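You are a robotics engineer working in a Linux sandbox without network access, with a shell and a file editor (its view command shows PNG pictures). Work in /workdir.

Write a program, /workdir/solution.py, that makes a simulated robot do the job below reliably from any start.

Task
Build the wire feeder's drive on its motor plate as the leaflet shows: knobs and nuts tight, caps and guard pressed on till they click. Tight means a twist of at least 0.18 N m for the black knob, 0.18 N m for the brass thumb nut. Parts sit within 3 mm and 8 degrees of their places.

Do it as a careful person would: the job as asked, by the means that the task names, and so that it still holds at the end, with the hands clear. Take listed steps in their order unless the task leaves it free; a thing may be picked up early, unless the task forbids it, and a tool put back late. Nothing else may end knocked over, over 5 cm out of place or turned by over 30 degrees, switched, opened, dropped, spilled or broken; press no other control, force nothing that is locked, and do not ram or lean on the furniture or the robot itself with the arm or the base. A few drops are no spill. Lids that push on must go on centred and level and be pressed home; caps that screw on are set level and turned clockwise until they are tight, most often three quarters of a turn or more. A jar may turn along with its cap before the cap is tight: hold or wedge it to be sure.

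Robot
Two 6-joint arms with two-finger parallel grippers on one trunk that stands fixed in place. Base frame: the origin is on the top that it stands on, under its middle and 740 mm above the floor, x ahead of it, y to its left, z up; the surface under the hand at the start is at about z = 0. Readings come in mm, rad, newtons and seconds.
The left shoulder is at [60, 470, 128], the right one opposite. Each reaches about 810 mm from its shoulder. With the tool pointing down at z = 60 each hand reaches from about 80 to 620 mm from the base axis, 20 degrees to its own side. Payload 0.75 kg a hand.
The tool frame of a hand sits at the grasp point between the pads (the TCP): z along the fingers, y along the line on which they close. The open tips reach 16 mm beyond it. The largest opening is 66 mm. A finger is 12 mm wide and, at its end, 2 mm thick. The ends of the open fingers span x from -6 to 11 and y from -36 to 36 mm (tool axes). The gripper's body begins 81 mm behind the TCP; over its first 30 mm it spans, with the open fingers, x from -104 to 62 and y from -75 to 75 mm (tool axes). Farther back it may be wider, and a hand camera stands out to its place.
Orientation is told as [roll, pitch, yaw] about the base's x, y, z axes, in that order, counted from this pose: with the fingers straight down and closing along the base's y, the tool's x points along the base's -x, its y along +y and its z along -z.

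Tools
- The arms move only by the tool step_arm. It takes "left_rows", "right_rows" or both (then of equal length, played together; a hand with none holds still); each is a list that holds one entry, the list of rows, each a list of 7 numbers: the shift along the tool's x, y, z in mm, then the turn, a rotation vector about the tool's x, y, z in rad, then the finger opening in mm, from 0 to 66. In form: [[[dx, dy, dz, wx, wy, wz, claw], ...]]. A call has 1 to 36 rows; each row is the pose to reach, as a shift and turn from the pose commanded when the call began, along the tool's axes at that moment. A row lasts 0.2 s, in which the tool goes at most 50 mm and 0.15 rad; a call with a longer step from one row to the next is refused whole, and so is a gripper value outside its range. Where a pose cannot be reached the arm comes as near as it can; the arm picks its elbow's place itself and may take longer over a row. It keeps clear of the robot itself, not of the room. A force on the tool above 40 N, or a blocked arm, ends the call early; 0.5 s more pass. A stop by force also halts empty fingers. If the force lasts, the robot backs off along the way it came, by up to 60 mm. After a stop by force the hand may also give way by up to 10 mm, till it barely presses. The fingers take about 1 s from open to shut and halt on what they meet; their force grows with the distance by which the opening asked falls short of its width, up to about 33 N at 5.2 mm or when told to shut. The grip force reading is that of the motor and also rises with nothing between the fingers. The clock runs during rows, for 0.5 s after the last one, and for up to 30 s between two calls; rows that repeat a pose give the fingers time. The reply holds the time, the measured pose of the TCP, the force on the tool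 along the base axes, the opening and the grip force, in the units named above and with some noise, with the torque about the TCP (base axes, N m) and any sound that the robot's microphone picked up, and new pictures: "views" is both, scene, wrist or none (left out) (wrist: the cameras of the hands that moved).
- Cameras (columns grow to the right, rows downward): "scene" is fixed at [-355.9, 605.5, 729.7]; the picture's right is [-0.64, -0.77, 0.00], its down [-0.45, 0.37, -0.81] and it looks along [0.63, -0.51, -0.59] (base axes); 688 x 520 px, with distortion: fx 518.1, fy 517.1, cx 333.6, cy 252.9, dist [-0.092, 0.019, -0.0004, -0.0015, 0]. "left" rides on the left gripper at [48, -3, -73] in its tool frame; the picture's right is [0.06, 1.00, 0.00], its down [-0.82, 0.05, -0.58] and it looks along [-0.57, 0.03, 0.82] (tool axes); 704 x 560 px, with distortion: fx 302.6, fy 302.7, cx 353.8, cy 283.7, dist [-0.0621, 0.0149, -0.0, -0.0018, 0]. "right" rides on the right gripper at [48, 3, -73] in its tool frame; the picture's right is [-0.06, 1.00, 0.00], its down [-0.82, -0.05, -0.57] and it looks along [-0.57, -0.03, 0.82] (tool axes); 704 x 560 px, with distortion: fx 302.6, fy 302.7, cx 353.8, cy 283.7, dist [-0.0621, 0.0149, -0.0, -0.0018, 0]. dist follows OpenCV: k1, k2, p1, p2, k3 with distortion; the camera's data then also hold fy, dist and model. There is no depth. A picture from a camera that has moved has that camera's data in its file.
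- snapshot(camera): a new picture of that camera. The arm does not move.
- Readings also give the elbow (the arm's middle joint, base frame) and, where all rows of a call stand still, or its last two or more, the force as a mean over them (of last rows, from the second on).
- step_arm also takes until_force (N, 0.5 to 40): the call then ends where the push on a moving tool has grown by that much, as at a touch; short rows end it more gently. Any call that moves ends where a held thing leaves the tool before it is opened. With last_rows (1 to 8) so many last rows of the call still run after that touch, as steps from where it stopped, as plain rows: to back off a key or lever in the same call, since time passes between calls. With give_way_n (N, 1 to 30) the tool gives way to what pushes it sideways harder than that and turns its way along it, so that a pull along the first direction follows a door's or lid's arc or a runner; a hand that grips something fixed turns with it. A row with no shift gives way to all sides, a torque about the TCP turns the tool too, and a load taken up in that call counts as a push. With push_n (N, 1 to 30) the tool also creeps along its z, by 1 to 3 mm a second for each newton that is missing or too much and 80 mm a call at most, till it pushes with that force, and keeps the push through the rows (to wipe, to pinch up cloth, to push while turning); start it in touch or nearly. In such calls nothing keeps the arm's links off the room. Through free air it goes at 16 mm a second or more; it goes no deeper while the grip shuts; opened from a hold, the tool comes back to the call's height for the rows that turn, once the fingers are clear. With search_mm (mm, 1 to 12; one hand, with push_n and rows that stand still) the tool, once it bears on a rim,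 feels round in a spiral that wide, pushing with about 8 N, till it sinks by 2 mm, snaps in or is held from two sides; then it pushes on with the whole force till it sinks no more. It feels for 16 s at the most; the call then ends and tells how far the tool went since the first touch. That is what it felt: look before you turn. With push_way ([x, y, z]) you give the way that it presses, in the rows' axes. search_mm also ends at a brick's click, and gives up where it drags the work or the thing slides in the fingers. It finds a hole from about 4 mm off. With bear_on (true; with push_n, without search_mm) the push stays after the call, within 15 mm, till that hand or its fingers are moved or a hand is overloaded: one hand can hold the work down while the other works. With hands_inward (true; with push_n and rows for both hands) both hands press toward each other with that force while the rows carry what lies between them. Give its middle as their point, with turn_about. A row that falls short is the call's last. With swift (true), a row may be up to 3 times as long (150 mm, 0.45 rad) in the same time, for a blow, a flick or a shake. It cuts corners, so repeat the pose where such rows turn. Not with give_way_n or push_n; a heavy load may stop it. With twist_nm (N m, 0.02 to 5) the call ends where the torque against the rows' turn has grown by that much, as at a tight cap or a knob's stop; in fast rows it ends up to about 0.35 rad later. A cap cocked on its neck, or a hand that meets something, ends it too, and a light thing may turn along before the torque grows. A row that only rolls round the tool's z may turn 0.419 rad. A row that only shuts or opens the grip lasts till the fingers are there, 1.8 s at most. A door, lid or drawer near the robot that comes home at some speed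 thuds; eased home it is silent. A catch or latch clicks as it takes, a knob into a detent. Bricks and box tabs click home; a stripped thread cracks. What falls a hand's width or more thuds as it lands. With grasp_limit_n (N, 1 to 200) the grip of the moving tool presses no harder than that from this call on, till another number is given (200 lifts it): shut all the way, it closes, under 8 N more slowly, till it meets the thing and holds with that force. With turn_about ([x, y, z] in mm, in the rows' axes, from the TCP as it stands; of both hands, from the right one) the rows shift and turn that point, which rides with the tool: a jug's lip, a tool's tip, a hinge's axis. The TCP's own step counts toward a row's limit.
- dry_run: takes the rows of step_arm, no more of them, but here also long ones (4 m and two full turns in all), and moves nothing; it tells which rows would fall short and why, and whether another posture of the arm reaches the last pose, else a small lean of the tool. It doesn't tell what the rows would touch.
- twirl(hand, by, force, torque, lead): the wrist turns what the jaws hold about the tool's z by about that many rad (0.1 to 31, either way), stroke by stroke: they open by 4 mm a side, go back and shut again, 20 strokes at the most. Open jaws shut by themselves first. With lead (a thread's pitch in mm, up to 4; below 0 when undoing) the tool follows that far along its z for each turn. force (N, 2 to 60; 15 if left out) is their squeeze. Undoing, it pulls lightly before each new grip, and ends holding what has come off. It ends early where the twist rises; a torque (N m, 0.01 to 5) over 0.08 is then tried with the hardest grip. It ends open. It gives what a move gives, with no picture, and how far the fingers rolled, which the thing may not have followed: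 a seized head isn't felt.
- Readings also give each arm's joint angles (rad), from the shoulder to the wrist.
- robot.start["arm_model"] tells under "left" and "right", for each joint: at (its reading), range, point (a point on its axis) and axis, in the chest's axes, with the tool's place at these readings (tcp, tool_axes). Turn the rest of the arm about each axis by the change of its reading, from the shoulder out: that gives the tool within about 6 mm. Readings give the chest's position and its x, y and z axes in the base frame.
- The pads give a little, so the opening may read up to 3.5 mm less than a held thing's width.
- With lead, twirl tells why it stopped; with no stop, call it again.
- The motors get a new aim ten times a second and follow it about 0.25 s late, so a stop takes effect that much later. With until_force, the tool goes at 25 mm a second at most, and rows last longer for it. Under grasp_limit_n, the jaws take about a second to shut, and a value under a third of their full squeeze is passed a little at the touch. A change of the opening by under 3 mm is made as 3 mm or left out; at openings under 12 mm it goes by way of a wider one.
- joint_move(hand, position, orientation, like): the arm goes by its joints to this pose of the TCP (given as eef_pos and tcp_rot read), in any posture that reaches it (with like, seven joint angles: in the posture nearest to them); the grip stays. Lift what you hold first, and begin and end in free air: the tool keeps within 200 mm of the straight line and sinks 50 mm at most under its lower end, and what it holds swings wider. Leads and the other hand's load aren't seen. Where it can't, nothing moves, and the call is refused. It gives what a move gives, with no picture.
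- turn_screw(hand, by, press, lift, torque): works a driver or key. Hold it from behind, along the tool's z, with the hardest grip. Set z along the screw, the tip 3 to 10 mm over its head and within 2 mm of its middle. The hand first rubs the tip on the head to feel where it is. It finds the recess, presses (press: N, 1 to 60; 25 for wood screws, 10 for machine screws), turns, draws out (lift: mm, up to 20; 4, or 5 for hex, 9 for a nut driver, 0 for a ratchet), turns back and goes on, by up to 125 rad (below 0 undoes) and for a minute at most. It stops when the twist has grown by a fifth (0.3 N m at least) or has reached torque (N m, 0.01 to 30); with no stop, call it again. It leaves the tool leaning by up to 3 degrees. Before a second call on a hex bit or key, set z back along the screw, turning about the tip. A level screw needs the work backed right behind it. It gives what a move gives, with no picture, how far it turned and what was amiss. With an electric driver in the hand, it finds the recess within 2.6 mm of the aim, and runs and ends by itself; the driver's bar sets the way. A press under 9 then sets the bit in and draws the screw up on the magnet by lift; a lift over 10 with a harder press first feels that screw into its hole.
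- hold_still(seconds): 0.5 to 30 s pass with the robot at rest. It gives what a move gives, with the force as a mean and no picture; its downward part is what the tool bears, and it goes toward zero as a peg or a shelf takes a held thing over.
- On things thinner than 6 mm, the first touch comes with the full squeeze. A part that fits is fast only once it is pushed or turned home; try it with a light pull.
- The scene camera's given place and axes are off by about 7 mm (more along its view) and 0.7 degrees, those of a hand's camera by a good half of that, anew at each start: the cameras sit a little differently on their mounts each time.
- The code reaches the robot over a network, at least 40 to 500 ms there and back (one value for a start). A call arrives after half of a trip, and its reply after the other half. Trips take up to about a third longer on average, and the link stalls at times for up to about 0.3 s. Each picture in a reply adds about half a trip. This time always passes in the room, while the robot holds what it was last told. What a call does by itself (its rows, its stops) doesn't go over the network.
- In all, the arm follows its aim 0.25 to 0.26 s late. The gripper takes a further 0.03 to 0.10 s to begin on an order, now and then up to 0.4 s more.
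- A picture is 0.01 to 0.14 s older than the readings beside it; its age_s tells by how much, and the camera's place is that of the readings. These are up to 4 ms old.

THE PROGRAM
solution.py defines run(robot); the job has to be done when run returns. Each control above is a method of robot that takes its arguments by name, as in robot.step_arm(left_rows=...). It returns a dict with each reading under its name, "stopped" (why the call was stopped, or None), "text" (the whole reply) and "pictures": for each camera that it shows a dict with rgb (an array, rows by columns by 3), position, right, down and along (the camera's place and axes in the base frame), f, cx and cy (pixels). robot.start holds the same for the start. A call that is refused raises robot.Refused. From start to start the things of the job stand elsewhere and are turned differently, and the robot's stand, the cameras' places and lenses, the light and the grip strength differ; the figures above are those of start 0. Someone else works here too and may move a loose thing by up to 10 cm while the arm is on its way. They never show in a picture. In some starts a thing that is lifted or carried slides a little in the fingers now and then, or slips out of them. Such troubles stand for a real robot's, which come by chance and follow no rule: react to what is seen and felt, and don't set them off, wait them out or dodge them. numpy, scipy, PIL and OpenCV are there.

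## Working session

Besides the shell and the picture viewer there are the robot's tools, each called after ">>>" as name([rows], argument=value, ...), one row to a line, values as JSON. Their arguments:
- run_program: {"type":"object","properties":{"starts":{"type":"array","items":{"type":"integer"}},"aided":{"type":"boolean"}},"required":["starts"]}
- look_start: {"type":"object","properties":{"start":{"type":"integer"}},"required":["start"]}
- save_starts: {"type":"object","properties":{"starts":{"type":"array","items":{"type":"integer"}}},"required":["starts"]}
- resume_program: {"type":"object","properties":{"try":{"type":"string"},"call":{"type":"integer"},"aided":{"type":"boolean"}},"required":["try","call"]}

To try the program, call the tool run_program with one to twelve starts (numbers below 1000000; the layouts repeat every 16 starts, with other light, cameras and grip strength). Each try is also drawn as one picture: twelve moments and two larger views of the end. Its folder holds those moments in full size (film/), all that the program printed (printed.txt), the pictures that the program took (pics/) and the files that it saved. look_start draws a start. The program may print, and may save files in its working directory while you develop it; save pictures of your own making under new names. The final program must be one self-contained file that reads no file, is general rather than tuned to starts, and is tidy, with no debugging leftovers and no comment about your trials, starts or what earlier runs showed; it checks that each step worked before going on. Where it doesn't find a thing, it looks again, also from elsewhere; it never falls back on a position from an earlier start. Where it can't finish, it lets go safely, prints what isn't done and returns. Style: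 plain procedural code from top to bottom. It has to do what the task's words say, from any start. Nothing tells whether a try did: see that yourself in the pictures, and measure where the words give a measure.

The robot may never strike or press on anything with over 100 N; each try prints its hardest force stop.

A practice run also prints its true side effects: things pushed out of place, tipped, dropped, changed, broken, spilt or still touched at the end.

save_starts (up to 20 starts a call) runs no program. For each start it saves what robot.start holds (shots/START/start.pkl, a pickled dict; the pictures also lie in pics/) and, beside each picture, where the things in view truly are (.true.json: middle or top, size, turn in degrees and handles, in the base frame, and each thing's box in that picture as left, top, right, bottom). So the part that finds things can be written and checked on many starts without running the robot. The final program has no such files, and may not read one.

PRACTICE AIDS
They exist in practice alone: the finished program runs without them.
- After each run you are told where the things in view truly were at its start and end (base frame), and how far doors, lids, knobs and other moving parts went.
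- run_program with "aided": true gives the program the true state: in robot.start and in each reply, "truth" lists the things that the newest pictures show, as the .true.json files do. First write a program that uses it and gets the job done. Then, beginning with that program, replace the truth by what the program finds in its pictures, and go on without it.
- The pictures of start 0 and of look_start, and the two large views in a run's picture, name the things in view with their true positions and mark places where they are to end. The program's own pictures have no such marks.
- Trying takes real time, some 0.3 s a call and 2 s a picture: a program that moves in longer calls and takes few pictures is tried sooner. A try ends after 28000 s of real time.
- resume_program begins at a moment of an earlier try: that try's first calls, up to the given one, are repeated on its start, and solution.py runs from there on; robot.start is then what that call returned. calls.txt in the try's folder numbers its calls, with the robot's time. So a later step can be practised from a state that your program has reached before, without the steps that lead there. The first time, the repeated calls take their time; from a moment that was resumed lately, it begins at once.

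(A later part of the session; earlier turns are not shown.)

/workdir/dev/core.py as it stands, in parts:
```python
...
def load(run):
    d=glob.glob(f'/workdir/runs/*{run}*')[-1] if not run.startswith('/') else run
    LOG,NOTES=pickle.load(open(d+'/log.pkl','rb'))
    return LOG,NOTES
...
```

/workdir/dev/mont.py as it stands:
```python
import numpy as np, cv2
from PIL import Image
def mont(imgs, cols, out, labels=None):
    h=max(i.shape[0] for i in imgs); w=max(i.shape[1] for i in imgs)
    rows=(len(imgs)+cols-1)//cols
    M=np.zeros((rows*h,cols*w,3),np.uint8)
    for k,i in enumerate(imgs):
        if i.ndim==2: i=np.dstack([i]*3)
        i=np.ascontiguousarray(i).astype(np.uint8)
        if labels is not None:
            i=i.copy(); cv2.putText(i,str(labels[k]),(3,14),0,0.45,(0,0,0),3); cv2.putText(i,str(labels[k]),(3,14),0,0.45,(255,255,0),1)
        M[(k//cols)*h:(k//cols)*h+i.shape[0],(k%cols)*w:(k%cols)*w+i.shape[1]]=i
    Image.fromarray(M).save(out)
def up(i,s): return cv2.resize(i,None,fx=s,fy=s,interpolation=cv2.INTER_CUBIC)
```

```bash
cd /workdir; cut -c1-150 runs/025_start4/said.txt | head -70; cd dev; python3 - <<'E'
from core import *
LOG,N=load('029_start44')
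for c in (504,505,506,508): print(c, LOG[c][2]['text'][:1500]); print()
E
```

```text
[73] grip [308.47  71.94  90.16] [-0.7, -0.1, 5.4] [0.1, 0.03, 0.01] 234.7
[74] K0 [308.39  72.16  90.17] [6.2, -10.0, 7.1] [0.24, 0.22, -0.01] 236.2
[75] K0 [308.21  72.37  90.08] [11.7, -16.9, 4.9] [0.23, 0.07, 0.03] 237.6
[76] K0 [308.2   72.27  90.18] [3.4, -4.8, 0.0] [-0.31, -0.31, -0.02] 239.0
[77] K0 [308.37  72.05  90.15] [-1.0, 1.9, 2.3] [-0.34, -0.29, -0.02] 240.4
[78] K0 [308.45  71.83  90.14] [-7.8, 11.1, 7.0] [-0.3, -0.13, 0.06] 241.7
[79] K0 [308.63  71.71  90.14] [-13.2, 17.7, 9.3] [-0.23, 0.02, 0.11] 243.2
[80] K0 [308.64  71.71  90.15] [-7.3, 9.2, 13.1] [0.3, 0.33, 0.01] 244.5
[81] K0 [308.47  71.93  90.07] [0.8, -0.3, 9.9] [0.32, 0.29, -0.03] 245.9
[82] K1 [308.48  72.03  90.07] [1.2, -4.3, 9.3] [0.28, 0.24, -0.02] 247.3
[83] K1 [308.39  72.04  90.09] [2.3, -8.5, 8.0] [0.28, 0.05, 0.08] 248.7
[84] K1 [308.39  72.04  90.09] [-0.3, -1.9, -0.1] [-0.25, -0.25, -0.02] 250.1
[85] K1 [308.39  72.04  90.08] [-0.3, 0.8, 1.5] [-0.3, -0.13, -0.06] 251.4
[86] K1 [308.46  71.94  90.05] [-4.3, 7.2, 4.0] [-0.31, -0.05, -0.05] 252.8
[87] K1 [308.55  71.83  90.04] [-4.2, 12.6, 7.1] [-0.33, 0.07, -0.06] 254.2
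[88] K1 [308.55  71.83  90.04] [-2.0, 6.4, 7.0] [-0.03, 0.15, 0.02] 255.6
[89] K1 [308.45  71.83  90.04] [0.0, 1.2, 10.1] [0.2, 0.2, 0.02] 257.0
[90] K2 [308.46  71.94  90.04] [-1.5, 3.3, 13.0] [0.3, 0.28, 0.0] 258.4
[91] K2 [308.47  72.05  90.06] [-2.2, 2.9, 17.0] [0.31, 0.26, -0.03] 259.8
[92] K2 [308.48  72.05  90.06] [-2.6, 5.1, 7.5] [-0.19, -0.16, -0.03] 261.2
[93] K2 [308.47  71.95  90.05] [-2.2, 2.2, 3.1] [-0.33, -0.26, -0.03] 262.6
[94] K2 [308.47  71.94  90.06] [-0.1, 1.0, -2.2] [-0.39, -0.28, -0.03] 264.0
[95] K2 [308.46  71.94  90.05] [0.9, -1.5, -8.4] [-0.39, -0.25, 0.04] 265.4
[96] K2 [308.46  71.94  90.04] [-0.7, 1.3, 0.2] [-0.22, -0.1, -0.05] 266.8
[97] K2 [308.46  71.94  90.05] [-0.4, 1.6, 7.8] [0.1, 0.13, -0.02] 268.1
[98] K3 [308.62  72.1   89.94] [-1.4, 2.0, 10.5] [0.48, -0.1, -0.03] 269.5
[99] K3 [308.8   72.36  89.85] [-1.6, 0.8, 10.0] [0.56, -0.26, -0.05] 270.9
[100] K3 [308.67  72.28  89.81] [-1.8, 1.5, 4.7] [0.16, -0.04, 0.03] 272.3
[101] K3 [308.5   72.03  89.79] [0.3, 0.5, 0.1] [-0.26, -0.02, 0.04] 273.6
[102] K3 [308.41  71.76  89.78] [-1.7, 2.8, 1.8] [-0.59, 0.15, 0.11] 275.0
[103] K3 [308.23  71.53  89.93] [-1.3, 1.9, 1.2] [-0.64, 0.21, 0.0] 276.4
[104] K3 [308.36  71.49  89.79] [-1.1, 3.0, 7.9] [-0.1, -0.01, 0.07] 277.8
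[105] K3 [308.56  71.83  89.65] [-0.4, 0.5, 10.1] [0.27, 0.19, -0.06] 279.2
[106] K4 [308.76  71.79  89.69] [-0.6, 2.2, 1.3] [-0.27, -0.33, -0.01] 280.6
[107] K4 [309.16  71.64  89.51] [-0.4, 1.3, 1.3] [-0.31, -0.28, 0.0] 282.0
[108] K4 [309.06  71.66  89.5 ] [-0.3, 0.7, 9.9] [0.16, 0.37, -0.02] 283.4
[109] K4 [308.77  71.91  89.48] [0.1, 0.2, 9.2] [0.21, 0.37, -0.01] 284.8
[110] K4 [308.47  71.96  89.55] [0.0, 0.0, 9.4] [0.17, 0.38, -0.01] 286.1
[111] K4 [308.09  72.24  89.51] [-0.3, 0.6, 9.2] [0.14, 0.43, -0.05] 287.5
[112] K4 [308.27  72.1   89.62] [-0.8, 3.7, 2.1] [-0.34, -0.17, 0.0] 288.9
[113] K4 [308.56  71.95  89.64] [-2.1, 1.4, 0.3] [-0.4, -0.26, 0.05] 290.3
[114] off [308.23  72.38  89.59] [14.7, -26.0, 1.4] [0.22, -0.09, 0.08] 291.6
[115] gave [308.48  72.05  89.66] [-1.6, 0.2, 4.4] [-0.08, 0.09, -0.04] 293.4
[116] gave [308.48  72.05  89.66] [-1.5, -0.2, 1.1] [-0.18, -0.1, -0.05] 296.2
[117] off [308.74  71.72  89.63] [-17.2, 21.0, 15.5] [-0.18, 0.07, 0.07] 297.6
[118] gave [308.58  71.93  89.67] [2.2, -7.5, -3.6] [0.12, -0.19, -0.03] 299.4
[119] gave [308.58  71.93  89.67] [-1.6, -1.7, -1.3] [0.0, -0.01, -0.06] 302.2
[120] push [308.6   72.04  89.59] [-4.1, 2.9, 15.1] [0.46, 0.23, 0.01] 304.6
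[121] gave [308.58  71.93  89.58] [-1.0, -1.7, -2.1] [-0.29, -0.14, 0.02] 306.4
[122] open [312.19  75.12  89.7 ] [-0.8, 2.0, -0.3] [-0.15, -0.01, -0.01] 307.8
[123] back [312.67  75.34 135.65] [0.4, -0.3, -1.4] [-0.11, 0.0, 0.0] 309.8
[129] grip [308.22 -75.51  90.04] [-1.7, -3.2, 4.0] [0.11, -0.03, 0.02] 328.8
[130] K0 [308.15 -75.51  90.  ] [4.3, 7.4, 5.6] [-0.25, 0.19, 0.01] 330.2
[131] K0 [308.02 -75.64  89.9 ] [12.1, 17.8, 3.9] [-0.21, 0.05, -0.08] 331.6
[132] K0 [308.11 -75.64  90.  ] [5.4, 9.4, 0.1] [0.27, -0.3, -0.05] 333.0
[133] K0 [308.24 -75.52  90.  ] [-2.2, -1.4, 2.3] [0.25, -0.21, 0.01] 334.4
[134] K0 [308.38 -75.39  90.  ] [-7.5, -9.3, 7.4] [0.17, -0.18, -0.02] 335.8
[135] K0 [308.54 -75.26  89.91] [-13.4, -18.2, 8.6] [0.15, -0.01, -0.05] 337.2
[136] K0 [308.45 -75.27  89.87] [-5.7, -7.5, 12.8] [-0.35, 0.35, 0.01] 338.6
[137] K0 [308.31 -75.38  89.88] [1.0, 0.6, 9.8] [-0.29, 0.28, 0.02] 339.9
[138] K1 [308.3  -75.39  89.87] [-2.4, -6.0, 6.6] [0.1, 0.2, 0.13] 341.3
[139] K1 [308.4  -75.32  89.76] [-2.4, -9.9, 5.8] [0.22, 0.1, 0.16] 342.7
[140] K1 [308.3  -75.32  89.86] [-0.3, -1.9, 6.1] [-0.18, 0.16, 0.06] 344.1
[141] K1 [308.3  -75.42  89.85] [1.4, 0.7, 8.9] [-0.28, 0.18, -0.01] 345.5
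[142] K1 [308.22 -75.5   89.95] [-0.1, 3.0, 8.9] [-0.3, 0.11, -0.09] 346.9
[143] K1 [308.15 -75.59  89.91] [1.9, 9.5, 6.6] [-0.31, 0.04, -0.1] 348.3
[144] K1 [308.25 -75.59  89.91] [0.1, 2.9, 2.9] [0.1, -0.19, 0.0] 349.7
[145] K1 [308.24 -75.5   89.82] [-1.9, -1.9, 1.9] [0.27, -0.18, 0.06] 351.1
[146] K2 [308.34 -75.5   89.82] [-2.6, -3.1, 8.7] [0.0, 0.03, 0.03] 352.5
[147] K2 [308.33 -75.6   89.82] [-3.1, -4.0, 16.2] [-0.33, 0.25, 0.05] 353.9
504 t: 1470.3
left_eef_pos: [328.5, 447.2, 197.5]
left_tcp_rot: [-0.026, -0.003, 0.072]
left_contact_force: [0.4, 0.0, -0.7]
left_mean force: [-0.29, -0.02, -0.35]
left_moment: [0.04, -0.03, -0.02]
left_width: 66.0
left_grip_force: 0.0
left_joint angles: [0.066, -0.293, 0.0, 1.983, 0.026, 1.447, 0.133]
left_elbow: [30.0, 472.0, 432.1]
right_eef_pos: [250.3, -83.8, 78.0]
right_tcp_rot: [0.023, 0.059, 2.827]
right_contact_force: [-0.5, -1.3, 6.5]
right_mean force: [-1.08, -1.67, 5.9]
right_moment: [-0.16, 0.01, -0.03]
right_width: 35.8
right_grip_force: 32.9
right_joint angles: [1.141, 0.339, 0.0, 1.62, -0.066, 1.199, -1.662]
right_elbow: [124.9, -328.0, 391.0]
right joints allow a turn about the tool's z of: [4.712, -1.396]
chest position: [0.1, -0.1, 128.0]
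chest axes: [[1.0, 0.0, 0.0001], [0.0, 1.0, 0.0], [-0.0001, 0.0, 1.0]]

505 t: 1487.2
left_eef_pos: [328.4, 447.1, 197.6]
left_tcp_rot: [-0.026, -0.001, 0.072]
left_contact_force: [0.1, -0.4, 0.3]
left_mean force: [-0.13, 0.0, -0.16]
left_moment: [0.02, 0.0, 0.0]
left_width: 66.0
left_grip_force: 0.0
left_joint angles: [0.066, -0.293, 0.0, 1.981, 0.026, 1.449, 0.133]
left_elbow: [31.0, 472.0, 432.0]
right_eef_pos: [249.2, -84.5, 77.2]
right_tcp_rot: [-0.002, 0.075, 2.758]
right_contact_force: [6.8, -3.9, 7.1]
right_mean force: [3.18, 0.1, 8.45]
right_moment: [-0.02, -0.05, 0.03]
right_width: 35.8
right_grip_force: 32.7
right_joint angles: [1.15, 0.325, 0.0, 1.648, -0.084, 1.166, -1.576]
right_elbow: [122.0, -331.0, 392.9]
right joints allow a turn about the tool's z of: [4.538, -1.396]
the right tool went since the first touch: [-1.5, -0.3, -0.6]
chest position: [0.1, -0.1, 128.0]
chest axes: [[1.0, 0.0, 0.0001], [0.0, 1.0, 0.0], [-0.0001, 0.0, 1.0]]

506 t: 1489.4
left_eef_pos: [328.4, 447.1, 197.6]
left_tcp_rot: [-0.026, -0.001, 0.072]
left_contact_force: [0.5, -0.6, -0.1]
left_mean force: [-0.02, -0.01, -0.04]
left_moment: [0.0, -0.01, -0.04]
left_width: 66.0
left_grip_force: 0.1
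left_joint angles: [0.066, -0.293, 0.0, 1.981, 0.026, 1.449, 0.133]
left_elbow: [31.0, 472.0, 432.0]
right_eef_pos: [249.1, -84.4, 77.2]
right_tcp_rot: [-0.002, 0.075, 2.761]
right_contact_force: [7.6, -4.4, 8.9]
right_mean force: [6.73, -3.87, 8.42]
right_moment: [-0.04, -0.05, -0.03]
right_width: 35.8
right_grip_force: 32.4
right_joint angles: [1.15, 0.325, 0.0, 1.648, -0.084, 1.168, -1.58]
right_elbow: [122.0, -331.0, 392.9]
right joints allow a turn about the tool's z of: [4.538, -1.396]
chest position: [0.1, -0.1, 128.0]
chest axes: [[1.0, 0.0, 0.0001], [0.0, 1.0, 0.0], [-0.0001, 0.0, 1.0]]

508 t: 1492.1
left_eef_pos: [328.4, 447.1, 197.6]
left_tcp_rot: [-0.026, -0.001, 0.072]
left_contact_force: [-0.7, -0.4, 0.4]
left_mean force: [-0.25, -0.05, -0.33]
left_moment: [0.02, -0.02, -0.01]
left_width: 66.0
left_grip_force: 0.1
left_joint angles: [0.066, -0.293, 0.0, 1.981, 0.026, 1.449, 0.133]
left_elbow: [31.0, 472.0, 432.0]
right_eef_pos: [242.4, -80.6, 75.5]
right_tcp_rot: [0.0, 0.073, 2.792]
right_contact_force: [7.6, 0.0, 3.9]
right_mean force: [7.15, -0.76, 5.24]
right_moment: [-0.02, 0.0, 0.14]
right_width: 43.3
right_grip_force: 0.2
right_joint angles: [1.166, 0.328, 0.0, 1.646, -0.08, 1.164, -1.595]
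right_elbow: [120.0, -328.9, 393.1]
right joints allow a turn about the tool's z of: [4.538, -1.396]
chest position: [0.1, -0.1, 128.0]
chest axes: [[1.0, 0.0, 0.0], [0.0, 1.0, 0.0], [0.0, 0.0, 1.0]]
```

```bash
cd /workdir/dev; for s in 32 33 39 43; do echo "== $s"; grep -n "STOPPED" ../runs/029_start$s/said.txt | grep -v "touch$" | grep -v "torque grew" | cut -c1-200 | head; grep -i "hardest" ../runs/029_start$s/*.txt | cut -c1-200; done; ls ../runs/029_start32
```

```text
== 32
32:[102] STOPPED step_arm stopped in row 5 (left hand): the held thing left the tool
58:[133] STOPPED step_arm stopped in row 36 (left hand): the force on the tool passed its limit at 46 N (the readings are from after the stop) (hand on the robot's body); the c
228:[228] STOPPED step_arm stopped in row 5 (left hand): the held thing left the tool
553:[413] STOPPED step_arm stopped in row 6 (left hand): the held thing left the tool
659:[476] STOPPED step_arm stopped in row 3 (right hand): it sank and bears again, or is held from two sides
983:[664] STOPPED step_arm stopped in row 5 (left hand): the held thing left the tool
../runs/029_start32/said.txt:[133] TEXT ['stops so far: 1, the hardest at 46 N']
../runs/029_start32/said.txt:[134] TEXT ['stops so far: 1, the hardest at 46 N']
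../runs/029_start32/said.txt:[135] TEXT ['stops so far: 1, the hardest at 46 N']
../runs/029_start32/said.txt:[136] TEXT ['stops so far: 1, the hardest at 46 N']
../runs/029_start32/said.txt:[137] TEXT ['stops so far: 1, the hardest at 46 N']
../runs/029_start32/said.txt:[138] TEXT ['stops so far: 1, the hardest at 46 N']
../runs/029_start32/said.txt:[139] TEXT ['stops so far: 1, the hardest at 46 N']
../runs/029_start32/said.txt:[140] TEXT ['stops so far: 1, the hardest at 46 N']
../runs/029_start32/said.txt:[141] TEXT ['stops so far: 1, the hardest at 46 N']
../runs/029_start32/said.txt:[142] TEXT ['stops so far: 1, the hardest at 46 N']
../runs/029_start32/said.txt:[143] TEXT ['stops so far: 1, the hardest at 46 N']
../runs/029_start32/said.txt:[144] TEXT ['stops so far: 1, the hardest at 46 N']
../runs/029_start32/said.txt:[145] TEXT ['stops so far: 1, the hardest at 46 N']
../runs/029_start32/said.txt:[146] TEXT ['stops so far: 1, the hardest at 46 N']
../runs/029_start32/said.txt:[147] TEXT ['stops so far: 1, the hardest at 46 N']
../runs/029_start32/said.txt:[148] TEXT ['stops so far: 1, the hardest at 46 N']
../runs/029_start32/said.txt:[149] TEXT ['stops so far: 1, the hardest at 46 N']
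../runs/029_start32/said.txt:[150] TEXT ['stops so far: 1, the hardest at 46 N']
../runs/029_start32/said.txt:[151] TEXT ['stops so far: 1, the hardest at 46 N']
../runs/029_start32/said.txt:[152] TEXT ['stops so far: 1, the hardest at 46 N']
../runs/029_start32/said.txt:[153] TEXT ['stops so far: 1, the hardest at 46 N']
../runs/029_start32/said.txt:[154] TEXT ['stops so far: 1, the hardest at 46 N']
../runs/029_start32/said.txt:[155] TEXT ['stops so far: 1, the hardest at 46 N']
../runs/029_start32/said.txt:[156] TEXT ['stops so far: 1, the hardest at 46 N']
../runs/029_start32/said.txt:[157] TEXT ['stops so far: 1, the hardest at 46 N']
../runs/029_start32/said.txt:[158] TEXT ['stops so far: 1, the hardest at 46 N']
../runs/029_start32/said.txt:[159] TEXT ['stops so far: 1, the hardest at 46 N']
../runs/029_start32/said.txt:[160] TEXT ['stops so far: 1, the hardest at 46 N']
../runs/029_start32/said.txt:[161] TEXT ['stops so far: 1, the hardest at 46 N']
../runs/029_start32/said.txt:[162] TEXT ['stops so far: 1, the hardest at 46 N']
../runs/029_start32/said.txt:[163] TEXT ['stops so far: 1, the hardest at 46 N']
../runs/029_start32/said.txt:[164] TEXT ['stops so far: 1, the hardest at 46 N']
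../runs/029_start32/said.txt:[165] TEXT ['stops so far: 1, the hardest at 46 N']
../runs/029_start32/said.txt:[166] TEXT ['stops so far: 1, the hardest at 46 N']
../runs/029_start32/said.txt:[167] TEXT ['stops so far: 1, the hardest at 46 N']
../runs/029_start32/said.txt:[168] TEXT ['stops so far: 1, the hardest at 46 N']
../runs/029_start32/said.txt:[169] TEXT ['stops so far: 1, the hardest at 46 N']
../runs/029_start32/said.txt:[170] TEXT ['stops so far: 1, the hardest at 46 N']
../runs/029_start32/said.txt:[171] TEXT ['stops so far: 1, the hardest at 46 N']
../runs/029_start32/said.txt:[172] TEXT ['stops so far: 1, the hardest at 46 N']
../runs/029_start32/said.txt:[173] TEXT ['stops so far: 1, the hardest at 46 N']
../runs/029_start32/said.txt:[174] TEXT ['stops so far: 1, the hardest at 46 N']
../runs/029_start32/said.txt:[175] TEXT ['stops so far: 1, the hardest at 46 N']
../runs/029_start32/said.txt:[176] TEXT ['stops so far: 1, the hardest at 46 N']
../runs/029_start32/said.txt:[177] TEXT ['stops so far: 1, the hardest at 46 N']
../runs/029_start32/said.txt:[178] TEXT ['stops so far: 1, the hardest at 46 N']
../runs/029_start32/said.txt:[179] TEXT ['stops so far: 1, the hardest at 46 N']
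../runs/029_start32/said.txt:[180] TEXT ['stops so far: 1, the hardest at 46 N']
../runs/029_start32/said.txt:[181] TEXT ['stops so far: 1, the hardest at 46 N']
../runs/029_start32/said.txt:[182] TEXT ['stops so far: 1, the hardest at 46 N']
../runs/029_start32/said.txt:[183] TEXT ['stops so far: 1, the hardest at 46 N']
../runs/029_start32/said.txt:[184] TEXT ['stops so far: 1, the hardest at 46 N']
../runs/029_start32/said.txt:[185] TEXT ['stops so far: 1, the hardest at 46 N']
../runs/029_start32/said.txt:[186] TEXT ['stops so far: 1, the hardest at 46 N']
../runs/029_start32/said.txt:[187] TEXT ['stops so far: 1, the hardest at 46 N']
../runs/029_start32/said.txt:[188] TEXT ['stops so far: 1, the hardest at 46 N']
../runs/029_start32/said.txt:[189] TEXT ['stops so far: 1, the hardest at 46 N']
../runs/029_start32/said.txt:[190] TEXT ['stops so far: 1, the hardest at 46 N']
../runs/029_start32/said.txt:[191] TEXT ['stops so far: 1, the hardest at 46 N']
../runs/029_start32/said.txt:[192] TEXT ['stops so far: 1, the hardest at 46 N']
../runs/029_start32/said.txt:[193] TEXT ['stops so far: 1, the hardest at 46 N']
../runs/029_start32/said.txt:[194] TEXT ['stops so far: 1, the hardest at 46 N']
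../runs/029_start32/said.txt:[195] TEXT ['stops so far: 1, the hardest at 46 N']
../runs/029_start32/said.txt:[196] TEXT ['stops so far: 1, the hardest at 46 N']
../runs/029_start32/said.txt:[197] TEXT ['stops so far: 1, the hardest at 46 N']
../runs/029_start32/said.txt:[198] TEXT ['stops so far: 1, the hardest at 46 N']
../runs/029_start32/said.txt:[199] TEXT ['stops so far: 1, the hardest at 46 N']
../runs/029_start32/said.txt:[200] TEXT ['stops so far: 1, the hardest at 46 N']
../runs/029_start32/said.txt:[201] TEXT ['stops so far: 1, the hardest at 46 N']
../runs/029_start32/said.txt:[202] TEXT ['stops so far: 1, the hardest at 46 N']
../runs/029_start32/said.txt:[203] TEXT ['stops so far: 1, the hardest at 46 N']
../runs/029_start32/said.txt:[204] TEXT ['stops so far: 1, the hardest at 46 N']
../runs/029_start32/said.txt:[205] TEXT ['stops so far: 1, the hardest at 46 N']
../runs/029_start32/said.txt:[206] TEXT ['stops so far: 1, the hardest at 46 N']
../runs/029_start32/said.txt:[207] TEXT ['stops so far: 1, the hardest at 46 N']
../runs/029_start32/said.txt:[208] TEXT ['stops so far: 1, the hardest at 46 N']
../runs/029_start32/said.txt:[209] TEXT ['stops so far: 1, the hardest at 46 N']
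../runs/029_start32/said.txt:[210] TEXT ['stops so far: 1, the hardest at 46 N']
../runs/029_start32/said.txt:[211] TEXT ['stops so far: 1, the hardest at 46 N']
../runs/029_start32/said.txt:[212] TEXT ['stops so far: 1, the hardest at 46 N']
../runs/029_start32/said.txt:[213] TEXT ['stops so far: 1, the hardest at 46 N']
../runs/029_start32/said.txt:[214] TEXT ['stops so far: 1, the hardest at 46 N']
../runs/029_start32/said.txt:[215] TEXT ['stops so far: 1, the hardest at 46 N']
../runs/029_start32/said.txt:[216] TEXT ['stops so far: 1, the hardest at 46 N']
../runs/029_start32/said.txt:[217] TEXT ['stops so far: 1, the hardest at 46 N']
../runs/029_start32/said.txt:[218] TEXT ['stops so far: 1, the hardest at 46 N']
../runs/029_start32/said.txt:[219] TEXT ['stops so far: 1, the hardest at 46 N']
../runs/029_start32/said.txt:[220] TEXT ['stops so far: 1, the hardest at 46 N']
../runs/029_start32/said.txt:[221] TEXT ['stops so far: 1, the hardest at 46 N']
../runs/029_start32/said.txt:[222] TEXT ['stops so far: 1, the hardest at 46 N']
../runs/029_start32/said.txt:[223] TEXT ['stops so far: 1, the hardest at 46 N']
../runs/029_start32/said.txt:[224] TEXT ['stops so far: 1, the hardest at 46 N']
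../runs/029_start32/said.txt:[225] TEXT ['stops so far: 1, the hardest at 46 N']
../runs/029_start32/said.txt:[226] TEXT ['stops so far: 1, the hardest at 46 N']
../runs/029_start32/said.txt:[227] TEXT ['stops so far: 1, the hardest at 46 N']
../runs/029_start32/said.txt:[228] TEXT ['stops so far: 1, the hardest at 46 N']
../runs/029_start32/said.txt:[229] TEXT ['stops so far: 1, the hardest at 46 N']
../runs/029_start32/said.txt:[230] TEXT ['stops so far: 1, the hardest at 46 N']
../runs/029_start32/said.txt:[231] TEXT ['stops so far: 1, the hardest at 46 N']
../runs/029_start32/said.txt:[232] TEXT ['stops so far: 1, the hardest at 46 N']
../runs/029_start32/said.txt:[233] TEXT ['stops so far: 1, the hardest at 46 N']
../runs/029_start32/said.txt:[234] TEXT ['stops so far: 1, the hardest at 46 N']
../runs/029_start32/said.txt:[235] TEXT ['stops so far: 1, the hardest at 46 N']
../runs/029_start32/said.txt:[236] TEXT ['stops so far: 1, the hardest at 46 N']
../runs/029_start32/said.txt:[237] TEXT ['stops so far: 1, the hardest at 46 N']
../runs/029_start32/said.txt:[238] TEXT ['stops so far: 1, the hardest at 46 N']
../runs/029_start32/said.txt:[239] TEXT ['stops so far: 1, the hardest at 46 N']
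../runs/029_start32/said.txt:[240] TEXT ['stops so far: 1, the hardest at 46 N']
../runs/029_start32/said.txt:[241] TEXT ['stops so far: 1, the hardest at 46 N']
../runs/029_start32/said.txt:[242] TEXT ['stops so far: 1, the hardest at 46 N']
../runs/029_start32/said.txt:[243] TEXT ['stops so far: 1, the hardest at 46 N']
../runs/029_start32/said.txt:[244] TEXT ['stops so far: 1, the hardest at 46 N']
../runs/029_start32/said.txt:[245] TEXT ['stops so far: 1, the hardest at 46 N']
../runs/029_start32/said.txt:[246] TEXT ['stops so far: 1, the hardest at 46 N']
../runs/029_start32/said.txt:[247] TEXT ['stops so far: 1, the hardest at 46 N']
../runs/029_start32/said.txt:[248] TEXT ['stops so far: 1, the hardest at 46 N']
../runs/029_start32/said.txt:[249] TEXT ['stops so far: 1, the hardest at 46 N']
../runs/029_start32/said.txt:[250] TEXT ['stops so far: 1, the hardest at 46 N']
../runs/029_start32/said.txt:[251] TEXT ['stops so far: 1, the hardest at 46 N']
../runs/029_start32/said.txt:[252] TEXT ['stops so far: 1, the hardest at 46 N']
../runs/029_start32/said.txt:[253] TEXT ['stops so far: 1, the hardest at 46 N']
../runs/029_start32/said.txt:[254] TEXT ['stops so far: 1, the hardest at 46 N']
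../runs/029_start32/said.txt:[255] TEXT ['stops so far: 1, the hardest at 46 N']
../runs/029_start32/said.txt:[256] TEXT ['stops so far: 1, the hardest at 46 N']
../runs/029_start32/said.txt:[257] TEXT ['stops so far: 1, the hardest at 46 N']
../runs/029_start32/said.txt:[258] TEXT ['stops so far: 1, the hardest at 46 N']
../runs/029_start32/said.txt:[259] TEXT ['stops so far: 1, the hardest at 46 N']
../runs/029_start32/said.txt:[260] TEXT ['stops so far: 1, the hardest at 46 N']
../runs/029_start32/said.txt:[261] TEXT ['stops so far: 1, the hardest at 46 N']
../runs/029_start32/said.txt:[262] TEXT ['stops so far: 1, the hardest at 46 N']
../runs/029_start32/said.txt:[263] TEXT ['stops so far: 1, the hardest at 46 N']
../runs/029_start32/said.txt:[264] TEXT ['stops so far: 1, the hardest at 46 N']
../runs/029_start32/said.txt:[265] TEXT ['stops so far: 1, the hardest at 46 N']
../runs/029_start32/said.txt:[266] TEXT ['stops so far: 1, the hardest at 46 N']
../runs/029_start32/said.txt:[267] TEXT ['stops so far: 1, the hardest at 46 N']
../runs/029_start32/said.txt:[268] TEXT ['stops so far: 1, the hardest at 46 N']
../runs/029_start32/said.txt:[269] TEXT ['stops so far: 1, the hardest at 46 N']
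../runs/029_start32/said.txt:[270] TEXT ['stops so far: 1, the hardest at 46 N']
../runs/029_start32/said.txt:[271] TEXT ['stops so far: 1, the hardest at 46 N']
../runs/029_start32/said.txt:[272] TEXT ['stops so far: 1, the hardest at 46 N']
../runs/029_start32/said.txt:[273] TEXT ['stops so far: 1, the hardest at 46 N']
../runs/029_start32/said.txt:[274] TEXT ['stops so far: 1, the hardest at 46 N']
../runs/029_start32/said.txt:[275] TEXT ['stops so far: 1, the hardest at 46 N']
../runs/029_start32/said.txt:[276] TEXT ['stops so far: 1, the hardest at 46 N']
../runs/029_start32/said.txt:[277] TEXT ['stops so far: 1, the hardest at 46 N']
../runs/029_start32/said.txt:[278] TEXT ['stops so far: 1, the hardest at 46 N']
../runs/029_start32/said.txt:[279] TEXT ['stops so far: 1, the hardest at 46 N']
../runs/029_start32/said.txt:[280] TEXT ['stops so far: 1, the hardest at 46 N']
../runs/029_start32/said.txt:[281] TEXT ['stops so far: 1, the hardest at 46 N']
../runs/029_start32/said.txt:[282] TEXT ['stops so far: 1, the hardest at 46 N']
../runs/029_start32/said.txt:[283] TEXT ['stops so far: 1, the hardest at 46 N']
../runs/029_start32/said.txt:[284] TEXT ['stops so far: 1, the hardest at 46 N']
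../runs/029_start32/said.txt:[285] TEXT ['stops so far: 1, the hardest at 46 N']
../runs/029_start32/said.txt:[286] TEXT ['stops so far: 1, the hardest at 46 N']
../runs/029_start32/said.txt:[287] TEXT ['stops so far: 1, the hardest at 46 N']
../runs/029_start32/said.txt:[288] TEXT ['stops so far: 1, the hardest at 46 N']
../runs/029_start32/said.txt:[289] TEXT ['stops so far: 1, the hardest at 46 N']
../runs/029_start32/said.txt:[290] TEXT ['stops so far: 1, the hardest at 46 N']
../runs/029_start32/said.txt:[291] TEXT ['stops so far: 1, the hardest at 46 N']
../runs/029_start32/said.txt:[292] TEXT ['stops so far: 1, the hardest at 46 N']
../runs/029_start32/said.txt:[293] TEXT ['stops so far: 1, the hardest at 46 N']
../runs/029_start32/said.txt:[294] TEXT ['stops so far: 1, the hardest at 46 N']
../runs/029_start32/said.txt:[295] TEXT ['stops so far: 1, the hardest at 46 N']
../runs/029_start32/said.txt:[296] TEXT ['stops so far: 1, the hardest at 46 N']
../runs/029_start32/said.txt:[297] TEXT ['stops so far: 1, the hardest at 46 N']
../runs/029_start32/said.txt:[298] TEXT ['stops so far: 1, the hardest at 46 N']
../runs/029_start32/said.txt:[299] TEXT ['stops so far: 1, the hardest at 46 N']
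../runs/029_start32/said.txt:[300] TEXT ['stops so far: 1, the hardest at 46 N']
../runs/029_start32/said.txt:[301] TEXT ['stops so far: 1, the hardest at 46 N']
../runs/029_start32/said.txt:[302] TEXT ['stops so far: 1, the hardest at 46 N']
../runs/029_start32/said.txt:[303] TEXT ['stops so far: 1, the hardest at 46 N']
../runs/029_start32/said.txt:[304] TEXT ['stops so far: 1, the hardest at 46 N']
../runs/029_start32/said.txt:[305] TEXT ['stops so far: 1, the hardest at 46 N']
../runs/029_start32/said.txt:[306] TEXT ['stops so far: 1, the hardest at 46 N']
../runs/029_start32/said.txt:[307] TEXT ['stops so far: 1, the hardest at 46 N']
../runs/029_start32/said.txt:[308] TEXT ['stops so far: 1, the hardest at 46 N']
../runs/029_start32/said.txt:[309] TEXT ['stops so far: 1, the hardest at 46 N']
../runs/029_start32/said.txt:[310] TEXT ['stops so far: 1, the hardest at 46 N']
< truncated lines 186-633 >
...uns/029_start32/said.txt:[758] TEXT ['stops so far: 1, the hardest at 46 N']
../runs/029_start32/said.txt:[759] TEXT ['stops so far: 1, the hardest at 46 N']
../runs/029_start32/said.txt:[760] TEXT ['stops so far: 1, the hardest at 46 N']
../runs/029_start32/said.txt:[761] TEXT ['stops so far: 1, the hardest at 46 N']
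../runs/029_start32/said.txt:[762] TEXT ['stops so far: 1, the hardest at 46 N']
../runs/029_start32/said.txt:[763] TEXT ['stops so far: 1, the hardest at 46 N']
../runs/029_start32/said.txt:[764] TEXT ['stops so far: 1, the hardest at 46 N']
../runs/029_start32/said.txt:[765] TEXT ['stops so far: 1, the hardest at 46 N']
../runs/029_start32/said.txt:[766] TEXT ['stops so far: 1, the hardest at 46 N']
../runs/029_start32/said.txt:[767] TEXT ['stops so far: 1, the hardest at 46 N']
../runs/029_start32/said.txt:[768] TEXT ['stops so far: 1, the hardest at 46 N']
../runs/029_start32/said.txt:[769] TEXT ['stops so far: 1, the hardest at 46 N']
../runs/029_start32/said.txt:[770] TEXT ['heard: snap', 'stops so far: 1, the hardest at 46 N']
../runs/029_start32/said.txt:[771] TEXT ['stops so far: 1, the hardest at 46 N']
../runs/029_start32/said.txt:[772] TEXT ['stops so far: 1, the hardest at 46 N']
../runs/029_start32/said.txt:[773] TEXT ['stops so far: 1, the hardest at 46 N']
../runs/029_start32/said.txt:[774] TEXT ['stops so far: 1, the hardest at 46 N']
../runs/029_start32/said.txt:[775] TEXT ['stops so far: 1, the hardest at 46 N']
../runs/029_start32/said.txt:[776] TEXT ['stops so far: 1, the hardest at 46 N']
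../runs/029_start32/said.txt:[777] TEXT ['stops so far: 1, the hardest at 46 N']
../runs/029_start32/said.txt:[778] TEXT ['stops so far: 1, the hardest at 46 N']
../runs/029_start32/said.txt:[779] TEXT ['stops so far: 1, the hardest at 46 N']
../runs/029_start32/said.txt:[780] TEXT ['stops so far: 1, the hardest at 46 N']
../runs/029_start32/said.txt:[781] TEXT ['stops so far: 1, the hardest at 46 N']
../runs/029_start32/said.txt:[782] TEXT ['stops so far: 1, the hardest at 46 N']
../runs/029_start32/said.txt:[783] TEXT ['stops so far: 1, the hardest at 46 N']
../runs/029_start32/said.txt:[784] TEXT ['stops so far: 1, the hardest at 46 N']
== 33
== 39
116:[197] STOPPED step_arm stopped in row 5 (right hand): the held thing left the tool
149:[240] STOPPED step_arm stopped in row 5 (left hand): the held thing left the tool
459:[628] STOPPED step_arm stopped in row 1 (right hand): the force on the tool passed its limit at 40 N (the readings are from after the stop)
504:[654] STOPPED step_arm stopped in row 3 (right hand): it sank and bears again, or is held from two sides
524:[663] STOPPED step_arm stopped in row 3 (right hand): it sank and bears again, or is held from two sides
588:[696] STOPPED step_arm stopped in row 1 (right hand): the force on the tool passed its limit at 40 N (the readings are from after the stop)
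../runs/029_start39/said.txt:[628] TEXT ['stops so far: 1, the hardest at 40 N']
../runs/029_start39/said.txt:[629] TEXT ['stops so far: 1, the hardest at 40 N']
../runs/029_start39/said.txt:[630] TEXT ['stops so far: 1, the hardest at 40 N']
../runs/029_start39/said.txt:[631] TEXT ['stops so far: 1, the hardest at 40 N']
../runs/029_start39/said.txt:[632] TEXT ['stops so far: 1, the hardest at 40 N']
../runs/029_start39/said.txt:[633] TEXT ['stops so far: 1, the hardest at 40 N']
../runs/029_start39/said.txt:[634] TEXT ['stops so far: 1, the hardest at 40 N']
../runs/029_start39/said.txt:[635] TEXT ['stops so far: 1, the hardest at 40 N']
../runs/029_start39/said.txt:[636] TEXT ['stops so far: 1, the hardest at 40 N']
../runs/029_start39/said.txt:[637] TEXT ['stops so far: 1, the hardest at 40 N']
../runs/029_start39/said.txt:[638] TEXT ['stops so far: 1, the hardest at 40 N']
../runs/029_start39/said.txt:[639] TEXT ['stops so far: 1, the hardest at 40 N']
../runs/029_start39/said.txt:[640] TEXT ['stops so far: 1, the hardest at 40 N']
../runs/029_start39/said.txt:[641] TEXT ['stops so far: 1, the hardest at 40 N']
../runs/029_start39/said.txt:[642] TEXT ['stops so far: 1, the hardest at 40 N']
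../runs/029_start39/said.txt:[643] TEXT ['stops so far: 1, the hardest at 40 N']
../runs/029_start39/said.txt:[644] TEXT ['stops so far: 1, the hardest at 40 N']
../runs/029_start39/said.txt:[645] TEXT ['stops so far: 1, the hardest at 40 N']
../runs/029_start39/said.txt:[646] TEXT ['stops so far: 1, the hardest at 40 N']
../runs/029_start39/said.txt:[647] TEXT ['stops so far: 1, the hardest at 40 N']
../runs/029_start39/said.txt:[648] TEXT ['stops so far: 1, the hardest at 40 N']
../runs/029_start39/said.txt:[649] TEXT ['stops so far: 1, the hardest at 40 N']
../runs/029_start39/said.txt:[650] TEXT ['stops so far: 1, the hardest at 40 N']
../runs/029_start39/said.txt:[651] TEXT ['stops so far: 1, the hardest at 40 N']
../runs/029_start39/said.txt:[652] TEXT ['stops so far: 1, the hardest at 40 N']
../runs/029_start39/said.txt:[653] TEXT ['stops so far: 1, the hardest at 40 N']
../runs/029_start39/said.txt:[654] TEXT ['the right tool went since the first touch: [2.5, -1.7, -11.2]', 'stops so far: 1, the hardest at 40 N']
../runs/029_start39/said.txt:[655] TEXT ['stops so far: 1, the hardest at 40 N']
../runs/029_start39/said.txt:[656] TEXT ['stops so far: 1, the hardest at 40 N']
../runs/029_start39/said.txt:[657] TEXT ['stops so far: 1, the hardest at 40 N']
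../runs/029_start39/said.txt:[658] TEXT ['stops so far: 1, the hardest at 40 N']
../runs/029_start39/said.txt:[659] TEXT ['stops so far: 1, the hardest at 40 N']
../runs/029_start39/said.txt:[660] TEXT ['stops so far: 1, the hardest at 40 N']
../runs/029_start39/said.txt:[661] TEXT ['stops so far: 1, the hardest at 40 N']
../runs/029_start39/said.txt:[662] TEXT ['stops so far: 1, the hardest at 40 N']
../runs/029_start39/said.txt:[663] TEXT ['the right tool went since the first touch: [0.5, -7.3, -11.3]', 'stops so far: 1, the hardest at 40 N']
../runs/029_start39/said.txt:[664] TEXT ['stops so far: 1, the hardest at 40 N']
../runs/029_start39/said.txt:[665] TEXT ['stops so far: 1, the hardest at 40 N']
../runs/029_start39/said.txt:[666] TEXT ['stops so far: 1, the hardest at 40 N']
../runs/029_start39/said.txt:[667] TEXT ['stops so far: 1, the hardest at 40 N']
../runs/029_start39/said.txt:[668] TEXT ['stops so far: 1, the hardest at 40 N']
../runs/029_start39/said.txt:[669] TEXT ['stops so far: 1, the hardest at 40 N']
../runs/029_start39/said.txt:[670] TEXT ['stops so far: 1, the hardest at 40 N']
../runs/029_start39/said.txt:[671] TEXT ['stops so far: 1, the hardest at 40 N']
../runs/029_start39/said.txt:[672] TEXT ['stops so far: 1, the hardest at 40 N']
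../runs/029_start39/said.txt:[673] TEXT ['stops so far: 1, the hardest at 40 N']
../runs/029_start39/said.txt:[674] TEXT ['stops so far: 1, the hardest at 40 N']
../runs/029_start39/said.txt:[675] TEXT ['stops so far: 1, the hardest at 40 N']
../runs/029_start39/said.txt:[676] TEXT ['stops so far: 1, the hardest at 40 N']
../runs/029_start39/said.txt:[677] TEXT ['stops so far: 1, the hardest at 40 N']
../runs/029_start39/said.txt:[678] TEXT ['stops so far: 1, the hardest at 40 N']
../runs/029_start39/said.txt:[679] TEXT ['stops so far: 1, the hardest at 40 N']
../runs/029_start39/said.txt:[680] TEXT ['stops so far: 1, the hardest at 40 N']
../runs/029_start39/said.txt:[681] TEXT ['stops so far: 1, the hardest at 40 N']
../runs/029_start39/said.txt:[682] TEXT ['stops so far: 1, the hardest at 40 N']
../runs/029_start39/said.txt:[683] TEXT ['stops so far: 1, the hardest at 40 N']
../runs/029_start39/said.txt:[684] TEXT ['stops so far: 1, the hardest at 40 N']
../runs/029_start39/said.txt:[685] TEXT ['stops so far: 1, the hardest at 40 N']
../runs/029_start39/said.txt:[686] TEXT ['stops so far: 1, the hardest at 40 N']
../runs/029_start39/said.txt:[687] TEXT ['stops so far: 1, the hardest at 40 N']
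../runs/029_start39/said.txt:[688] TEXT ['stops so far: 1, the hardest at 40 N']
../runs/029_start39/said.txt:[689] TEXT ['stops so far: 1, the hardest at 40 N']
../runs/029_start39/said.txt:[690] TEXT ['stops so far: 1, the hardest at 40 N']
../runs/029_start39/said.txt:[691] TEXT ['stops so far: 1, the hardest at 40 N']
../runs/029_start39/said.txt:[692] TEXT ['stops so far: 1, the hardest at 40 N']
../runs/029_start39/said.txt:[693] TEXT ['stops so far: 1, the hardest at 40 N']
../runs/029_start39/said.txt:[694] TEXT ['heard: snap', 'stops so far: 1, the hardest at 40 N']
../runs/029_start39/said.txt:[695] TEXT ['stops so far: 1, the hardest at 40 N']
../runs/029_start39/said.txt:[696] TEXT ['stops so far: 2, the hardest at 40 N']
../runs/029_start39/said.txt:[697] TEXT ['stops so far: 2, the hardest at 40 N']
../runs/029_start39/said.txt:[698] TEXT ['stops so far: 2, the hardest at 40 N']
../runs/029_start39/said.txt:[699] TEXT ['stops so far: 2, the hardest at 40 N']
../runs/029_start39/said.txt:[700] TEXT ['stops so far: 2, the hardest at 40 N']
../runs/029_start39/said.txt:[701] TEXT ['stops so far: 2, the hardest at 40 N']
../runs/029_start39/said.txt:[702] TEXT ['stops so far: 2, the hardest at 40 N']
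../runs/029_start39/said.txt:[703] TEXT ['stops so far: 2, the hardest at 40 N']
../runs/029_start39/said.txt:[704] TEXT ['stops so far: 2, the hardest at 40 N']
../runs/029_start39/said.txt:[705] TEXT ['stops so far: 2, the hardest at 40 N']
../runs/029_start39/said.txt:[706] TEXT ['stops so far: 2, the hardest at 40 N']
../runs/029_start39/said.txt:[707] TEXT ['stops so far: 2, the hardest at 40 N']
== 43
387:[494] STOPPED step_arm stopped in row 1 (left hand): the force on the tool passed its limit at 40 N (the readings are from after the stop)
../runs/029_start43/said.txt:[494] TEXT ['stops so far: 1, the hardest at 40 N']
../runs/029_start43/said.txt:[495] TEXT ['stops so far: 1, the hardest at 40 N']
../runs/029_start43/said.txt:[496] TEXT ['stops so far: 1, the hardest at 40 N']
../runs/029_start43/said.txt:[497] TEXT ['stops so far: 1, the hardest at 40 N']
../runs/029_start43/said.txt:[498] TEXT ['stops so far: 1, the hardest at 40 N']
../runs/029_start43/said.txt:[499] TEXT ['stops so far: 1, the hardest at 40 N']
../runs/029_start43/said.txt:[500] TEXT ['stops so far: 1, the hardest at 40 N']
../runs/029_start43/said.txt:[501] TEXT ['stops so far: 1, the hardest at 40 N']
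../runs/029_start43/said.txt:[502] TEXT ['stops so far: 1, the hardest at 40 N']
../runs/029_start43/said.txt:[503] TEXT ['stops so far: 1, the hardest at 40 N']
../runs/029_start43/said.txt:[504] TEXT ['stops so far: 1, the hardest at 40 N']
../runs/029_start43/said.txt:[505] TEXT ['stops so far: 1, the hardest at 40 N']
../runs/029_start43/said.txt:[506] TEXT ['stops so far: 1, the hardest at 40 N']
../runs/029_start43/said.txt:[507] TEXT ['stops so far: 1, the hardest at 40 N']
../runs/029_start43/said.txt:[508] TEXT ['stops so far: 1, the hardest at 40 N']
../runs/029_start43/said.txt:[509] TEXT ['heard: snap', 'stops so far: 1, the hardest at 40 N']
../runs/029_start43/said.txt:[510] TEXT ['stops so far: 1, the hardest at 40 N']
../runs/029_start43/said.txt:[511] TEXT ['stops so far: 1, the hardest at 40 N']
../runs/029_start43/said.txt:[512] TEXT ['stops so far: 1, the hardest at 40 N']
../runs/029_start43/said.txt:[513] TEXT ['stops so far: 1, the hardest at 40 N']
../runs/029_start43/said.txt:[514] TEXT ['stops so far: 1, the hardest at 40 N']
../runs/029_start43/said.txt:[515] TEXT ['stops so far: 1, the hardest at 40 N']
../runs/029_start43/said.txt:[516] TEXT ['stops so far: 1, the hardest at 40 N']
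../runs/029_start43/said.txt:[517] TEXT ['stops so far: 1, the hardest at 40 N']
../runs/029_start43/said.txt:[518] TEXT ['stops so far: 1, the hardest at 40 N']
../runs/029_start43/said.txt:[519] TEXT ['stops so far: 1, the hardest at 40 N']
../runs/029_start43/said.txt:[520] TEXT ['stops so far: 1, the hardest at 40 N']
../runs/029_start43/said.txt:[521] TEXT ['stops so far: 1, the hardest at 40 N']
../runs/029_start43/said.txt:[522] TEXT ['stops so far: 1, the hardest at 40 N']
../runs/029_start43/said.txt:[523] TEXT ['stops so far: 1, the hardest at 40 N']
../runs/029_start43/said.txt:[524] TEXT ['stops so far: 1, the hardest at 40 N']
../runs/029_start43/said.txt:[525] TEXT ['stops so far: 1, the hardest at 40 N']
../runs/029_start43/said.txt:[526] TEXT ['stops so far: 1, the hardest at 40 N']
../runs/029_start43/said.txt:[527] TEXT ['stops so far: 1, the hardest at 40 N']
../runs/029_start43/said.txt:[528] TEXT ['stops so far: 1, the hardest at 40 N']
../runs/029_start43/said.txt:[529] TEXT ['stops so far: 1, the hardest at 40 N']
../runs/029_start43/said.txt:[530] TEXT ['stops so far: 1, the hardest at 40 N']
../runs/029_start43/said.txt:[531] TEXT ['stops so far: 1, the hardest at 40 N']
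../runs/029_start43/said.txt:[532] TEXT ['stops so far: 1, the hardest at 40 N']
../runs/029_start43/said.txt:[533] TEXT ['stops so far: 1, the hardest at 40 N']
../runs/029_start43/said.txt:[534] TEXT ['stops so far: 1, the hardest at 40 N']
../runs/029_start43/said.txt:[535] TEXT ['stops so far: 1, the hardest at 40 N']
../runs/029_start43/said.txt:[536] TEXT ['stops so far: 1, the hardest at 40 N']
../runs/029_start43/said.txt:[537] TEXT ['stops so far: 1, the hardest at 40 N']
../runs/029_start43/said.txt:[538] TEXT ['stops so far: 1, the hardest at 40 N']
../runs/029_start43/said.txt:[539] TEXT ['stops so far: 1, the hardest at 40 N']
../runs/029_start43/said.txt:[540] TEXT ['stops so far: 1, the hardest at 40 N']
../runs/029_start43/said.txt:[541] TEXT ['stops so far: 1, the hardest at 40 N']
../runs/029_start43/said.txt:[542] TEXT ['stops so far: 1, the hardest at 40 N']
../runs/029_start43/said.txt:[543] TEXT ['stops so far: 1, the hardest at 40 N']
../runs/029_start43/said.txt:[544] TEXT ['stops so far: 1, the hardest at 40 N']
../runs/029_start43/said.txt:[545] TEXT ['heard: snap', 'stops so far: 1, the hardest at 40 N']
../runs/029_start43/said.txt:[546] TEXT ['stops so far: 1, the hardest at 40 N']
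../runs/029_start43/said.txt:[547] TEXT ['stops so far: 1, the hardest at 40 N']
../runs/029_start43/said.txt:[548] TEXT ['stops so far: 1, the hardest at 40 N']
../runs/029_start43/said.txt:[549] TEXT ['stops so far: 1, the hardest at 40 N']
../runs/029_start43/said.txt:[550] TEXT ['stops so far: 1, the hardest at 40 N']
../runs/029_start43/said.txt:[551] TEXT ['stops so far: 1, the hardest at 40 N']
../runs/029_start43/said.txt:[552] TEXT ['stops so far: 1, the hardest at 40 N']
../runs/029_start43/said.txt:[553] TEXT ['stops so far: 1, the hardest at 40 N']
../runs/029_start43/said.txt:[554] TEXT ['stops so far: 1, the hardest at 40 N']
../runs/029_start43/said.txt:[555] TEXT ['stops so far: 1, the hardest at 40 N']
../runs/029_start43/said.txt:[556] TEXT ['stops so far: 1, the hardest at 40 N']
../runs/029_start43/said.txt:[557] TEXT ['stops so far: 1, the hardest at 40 N']
calls.txt
film
film.png
log.pkl
pics
printed.txt
said.txt
solution.py
```

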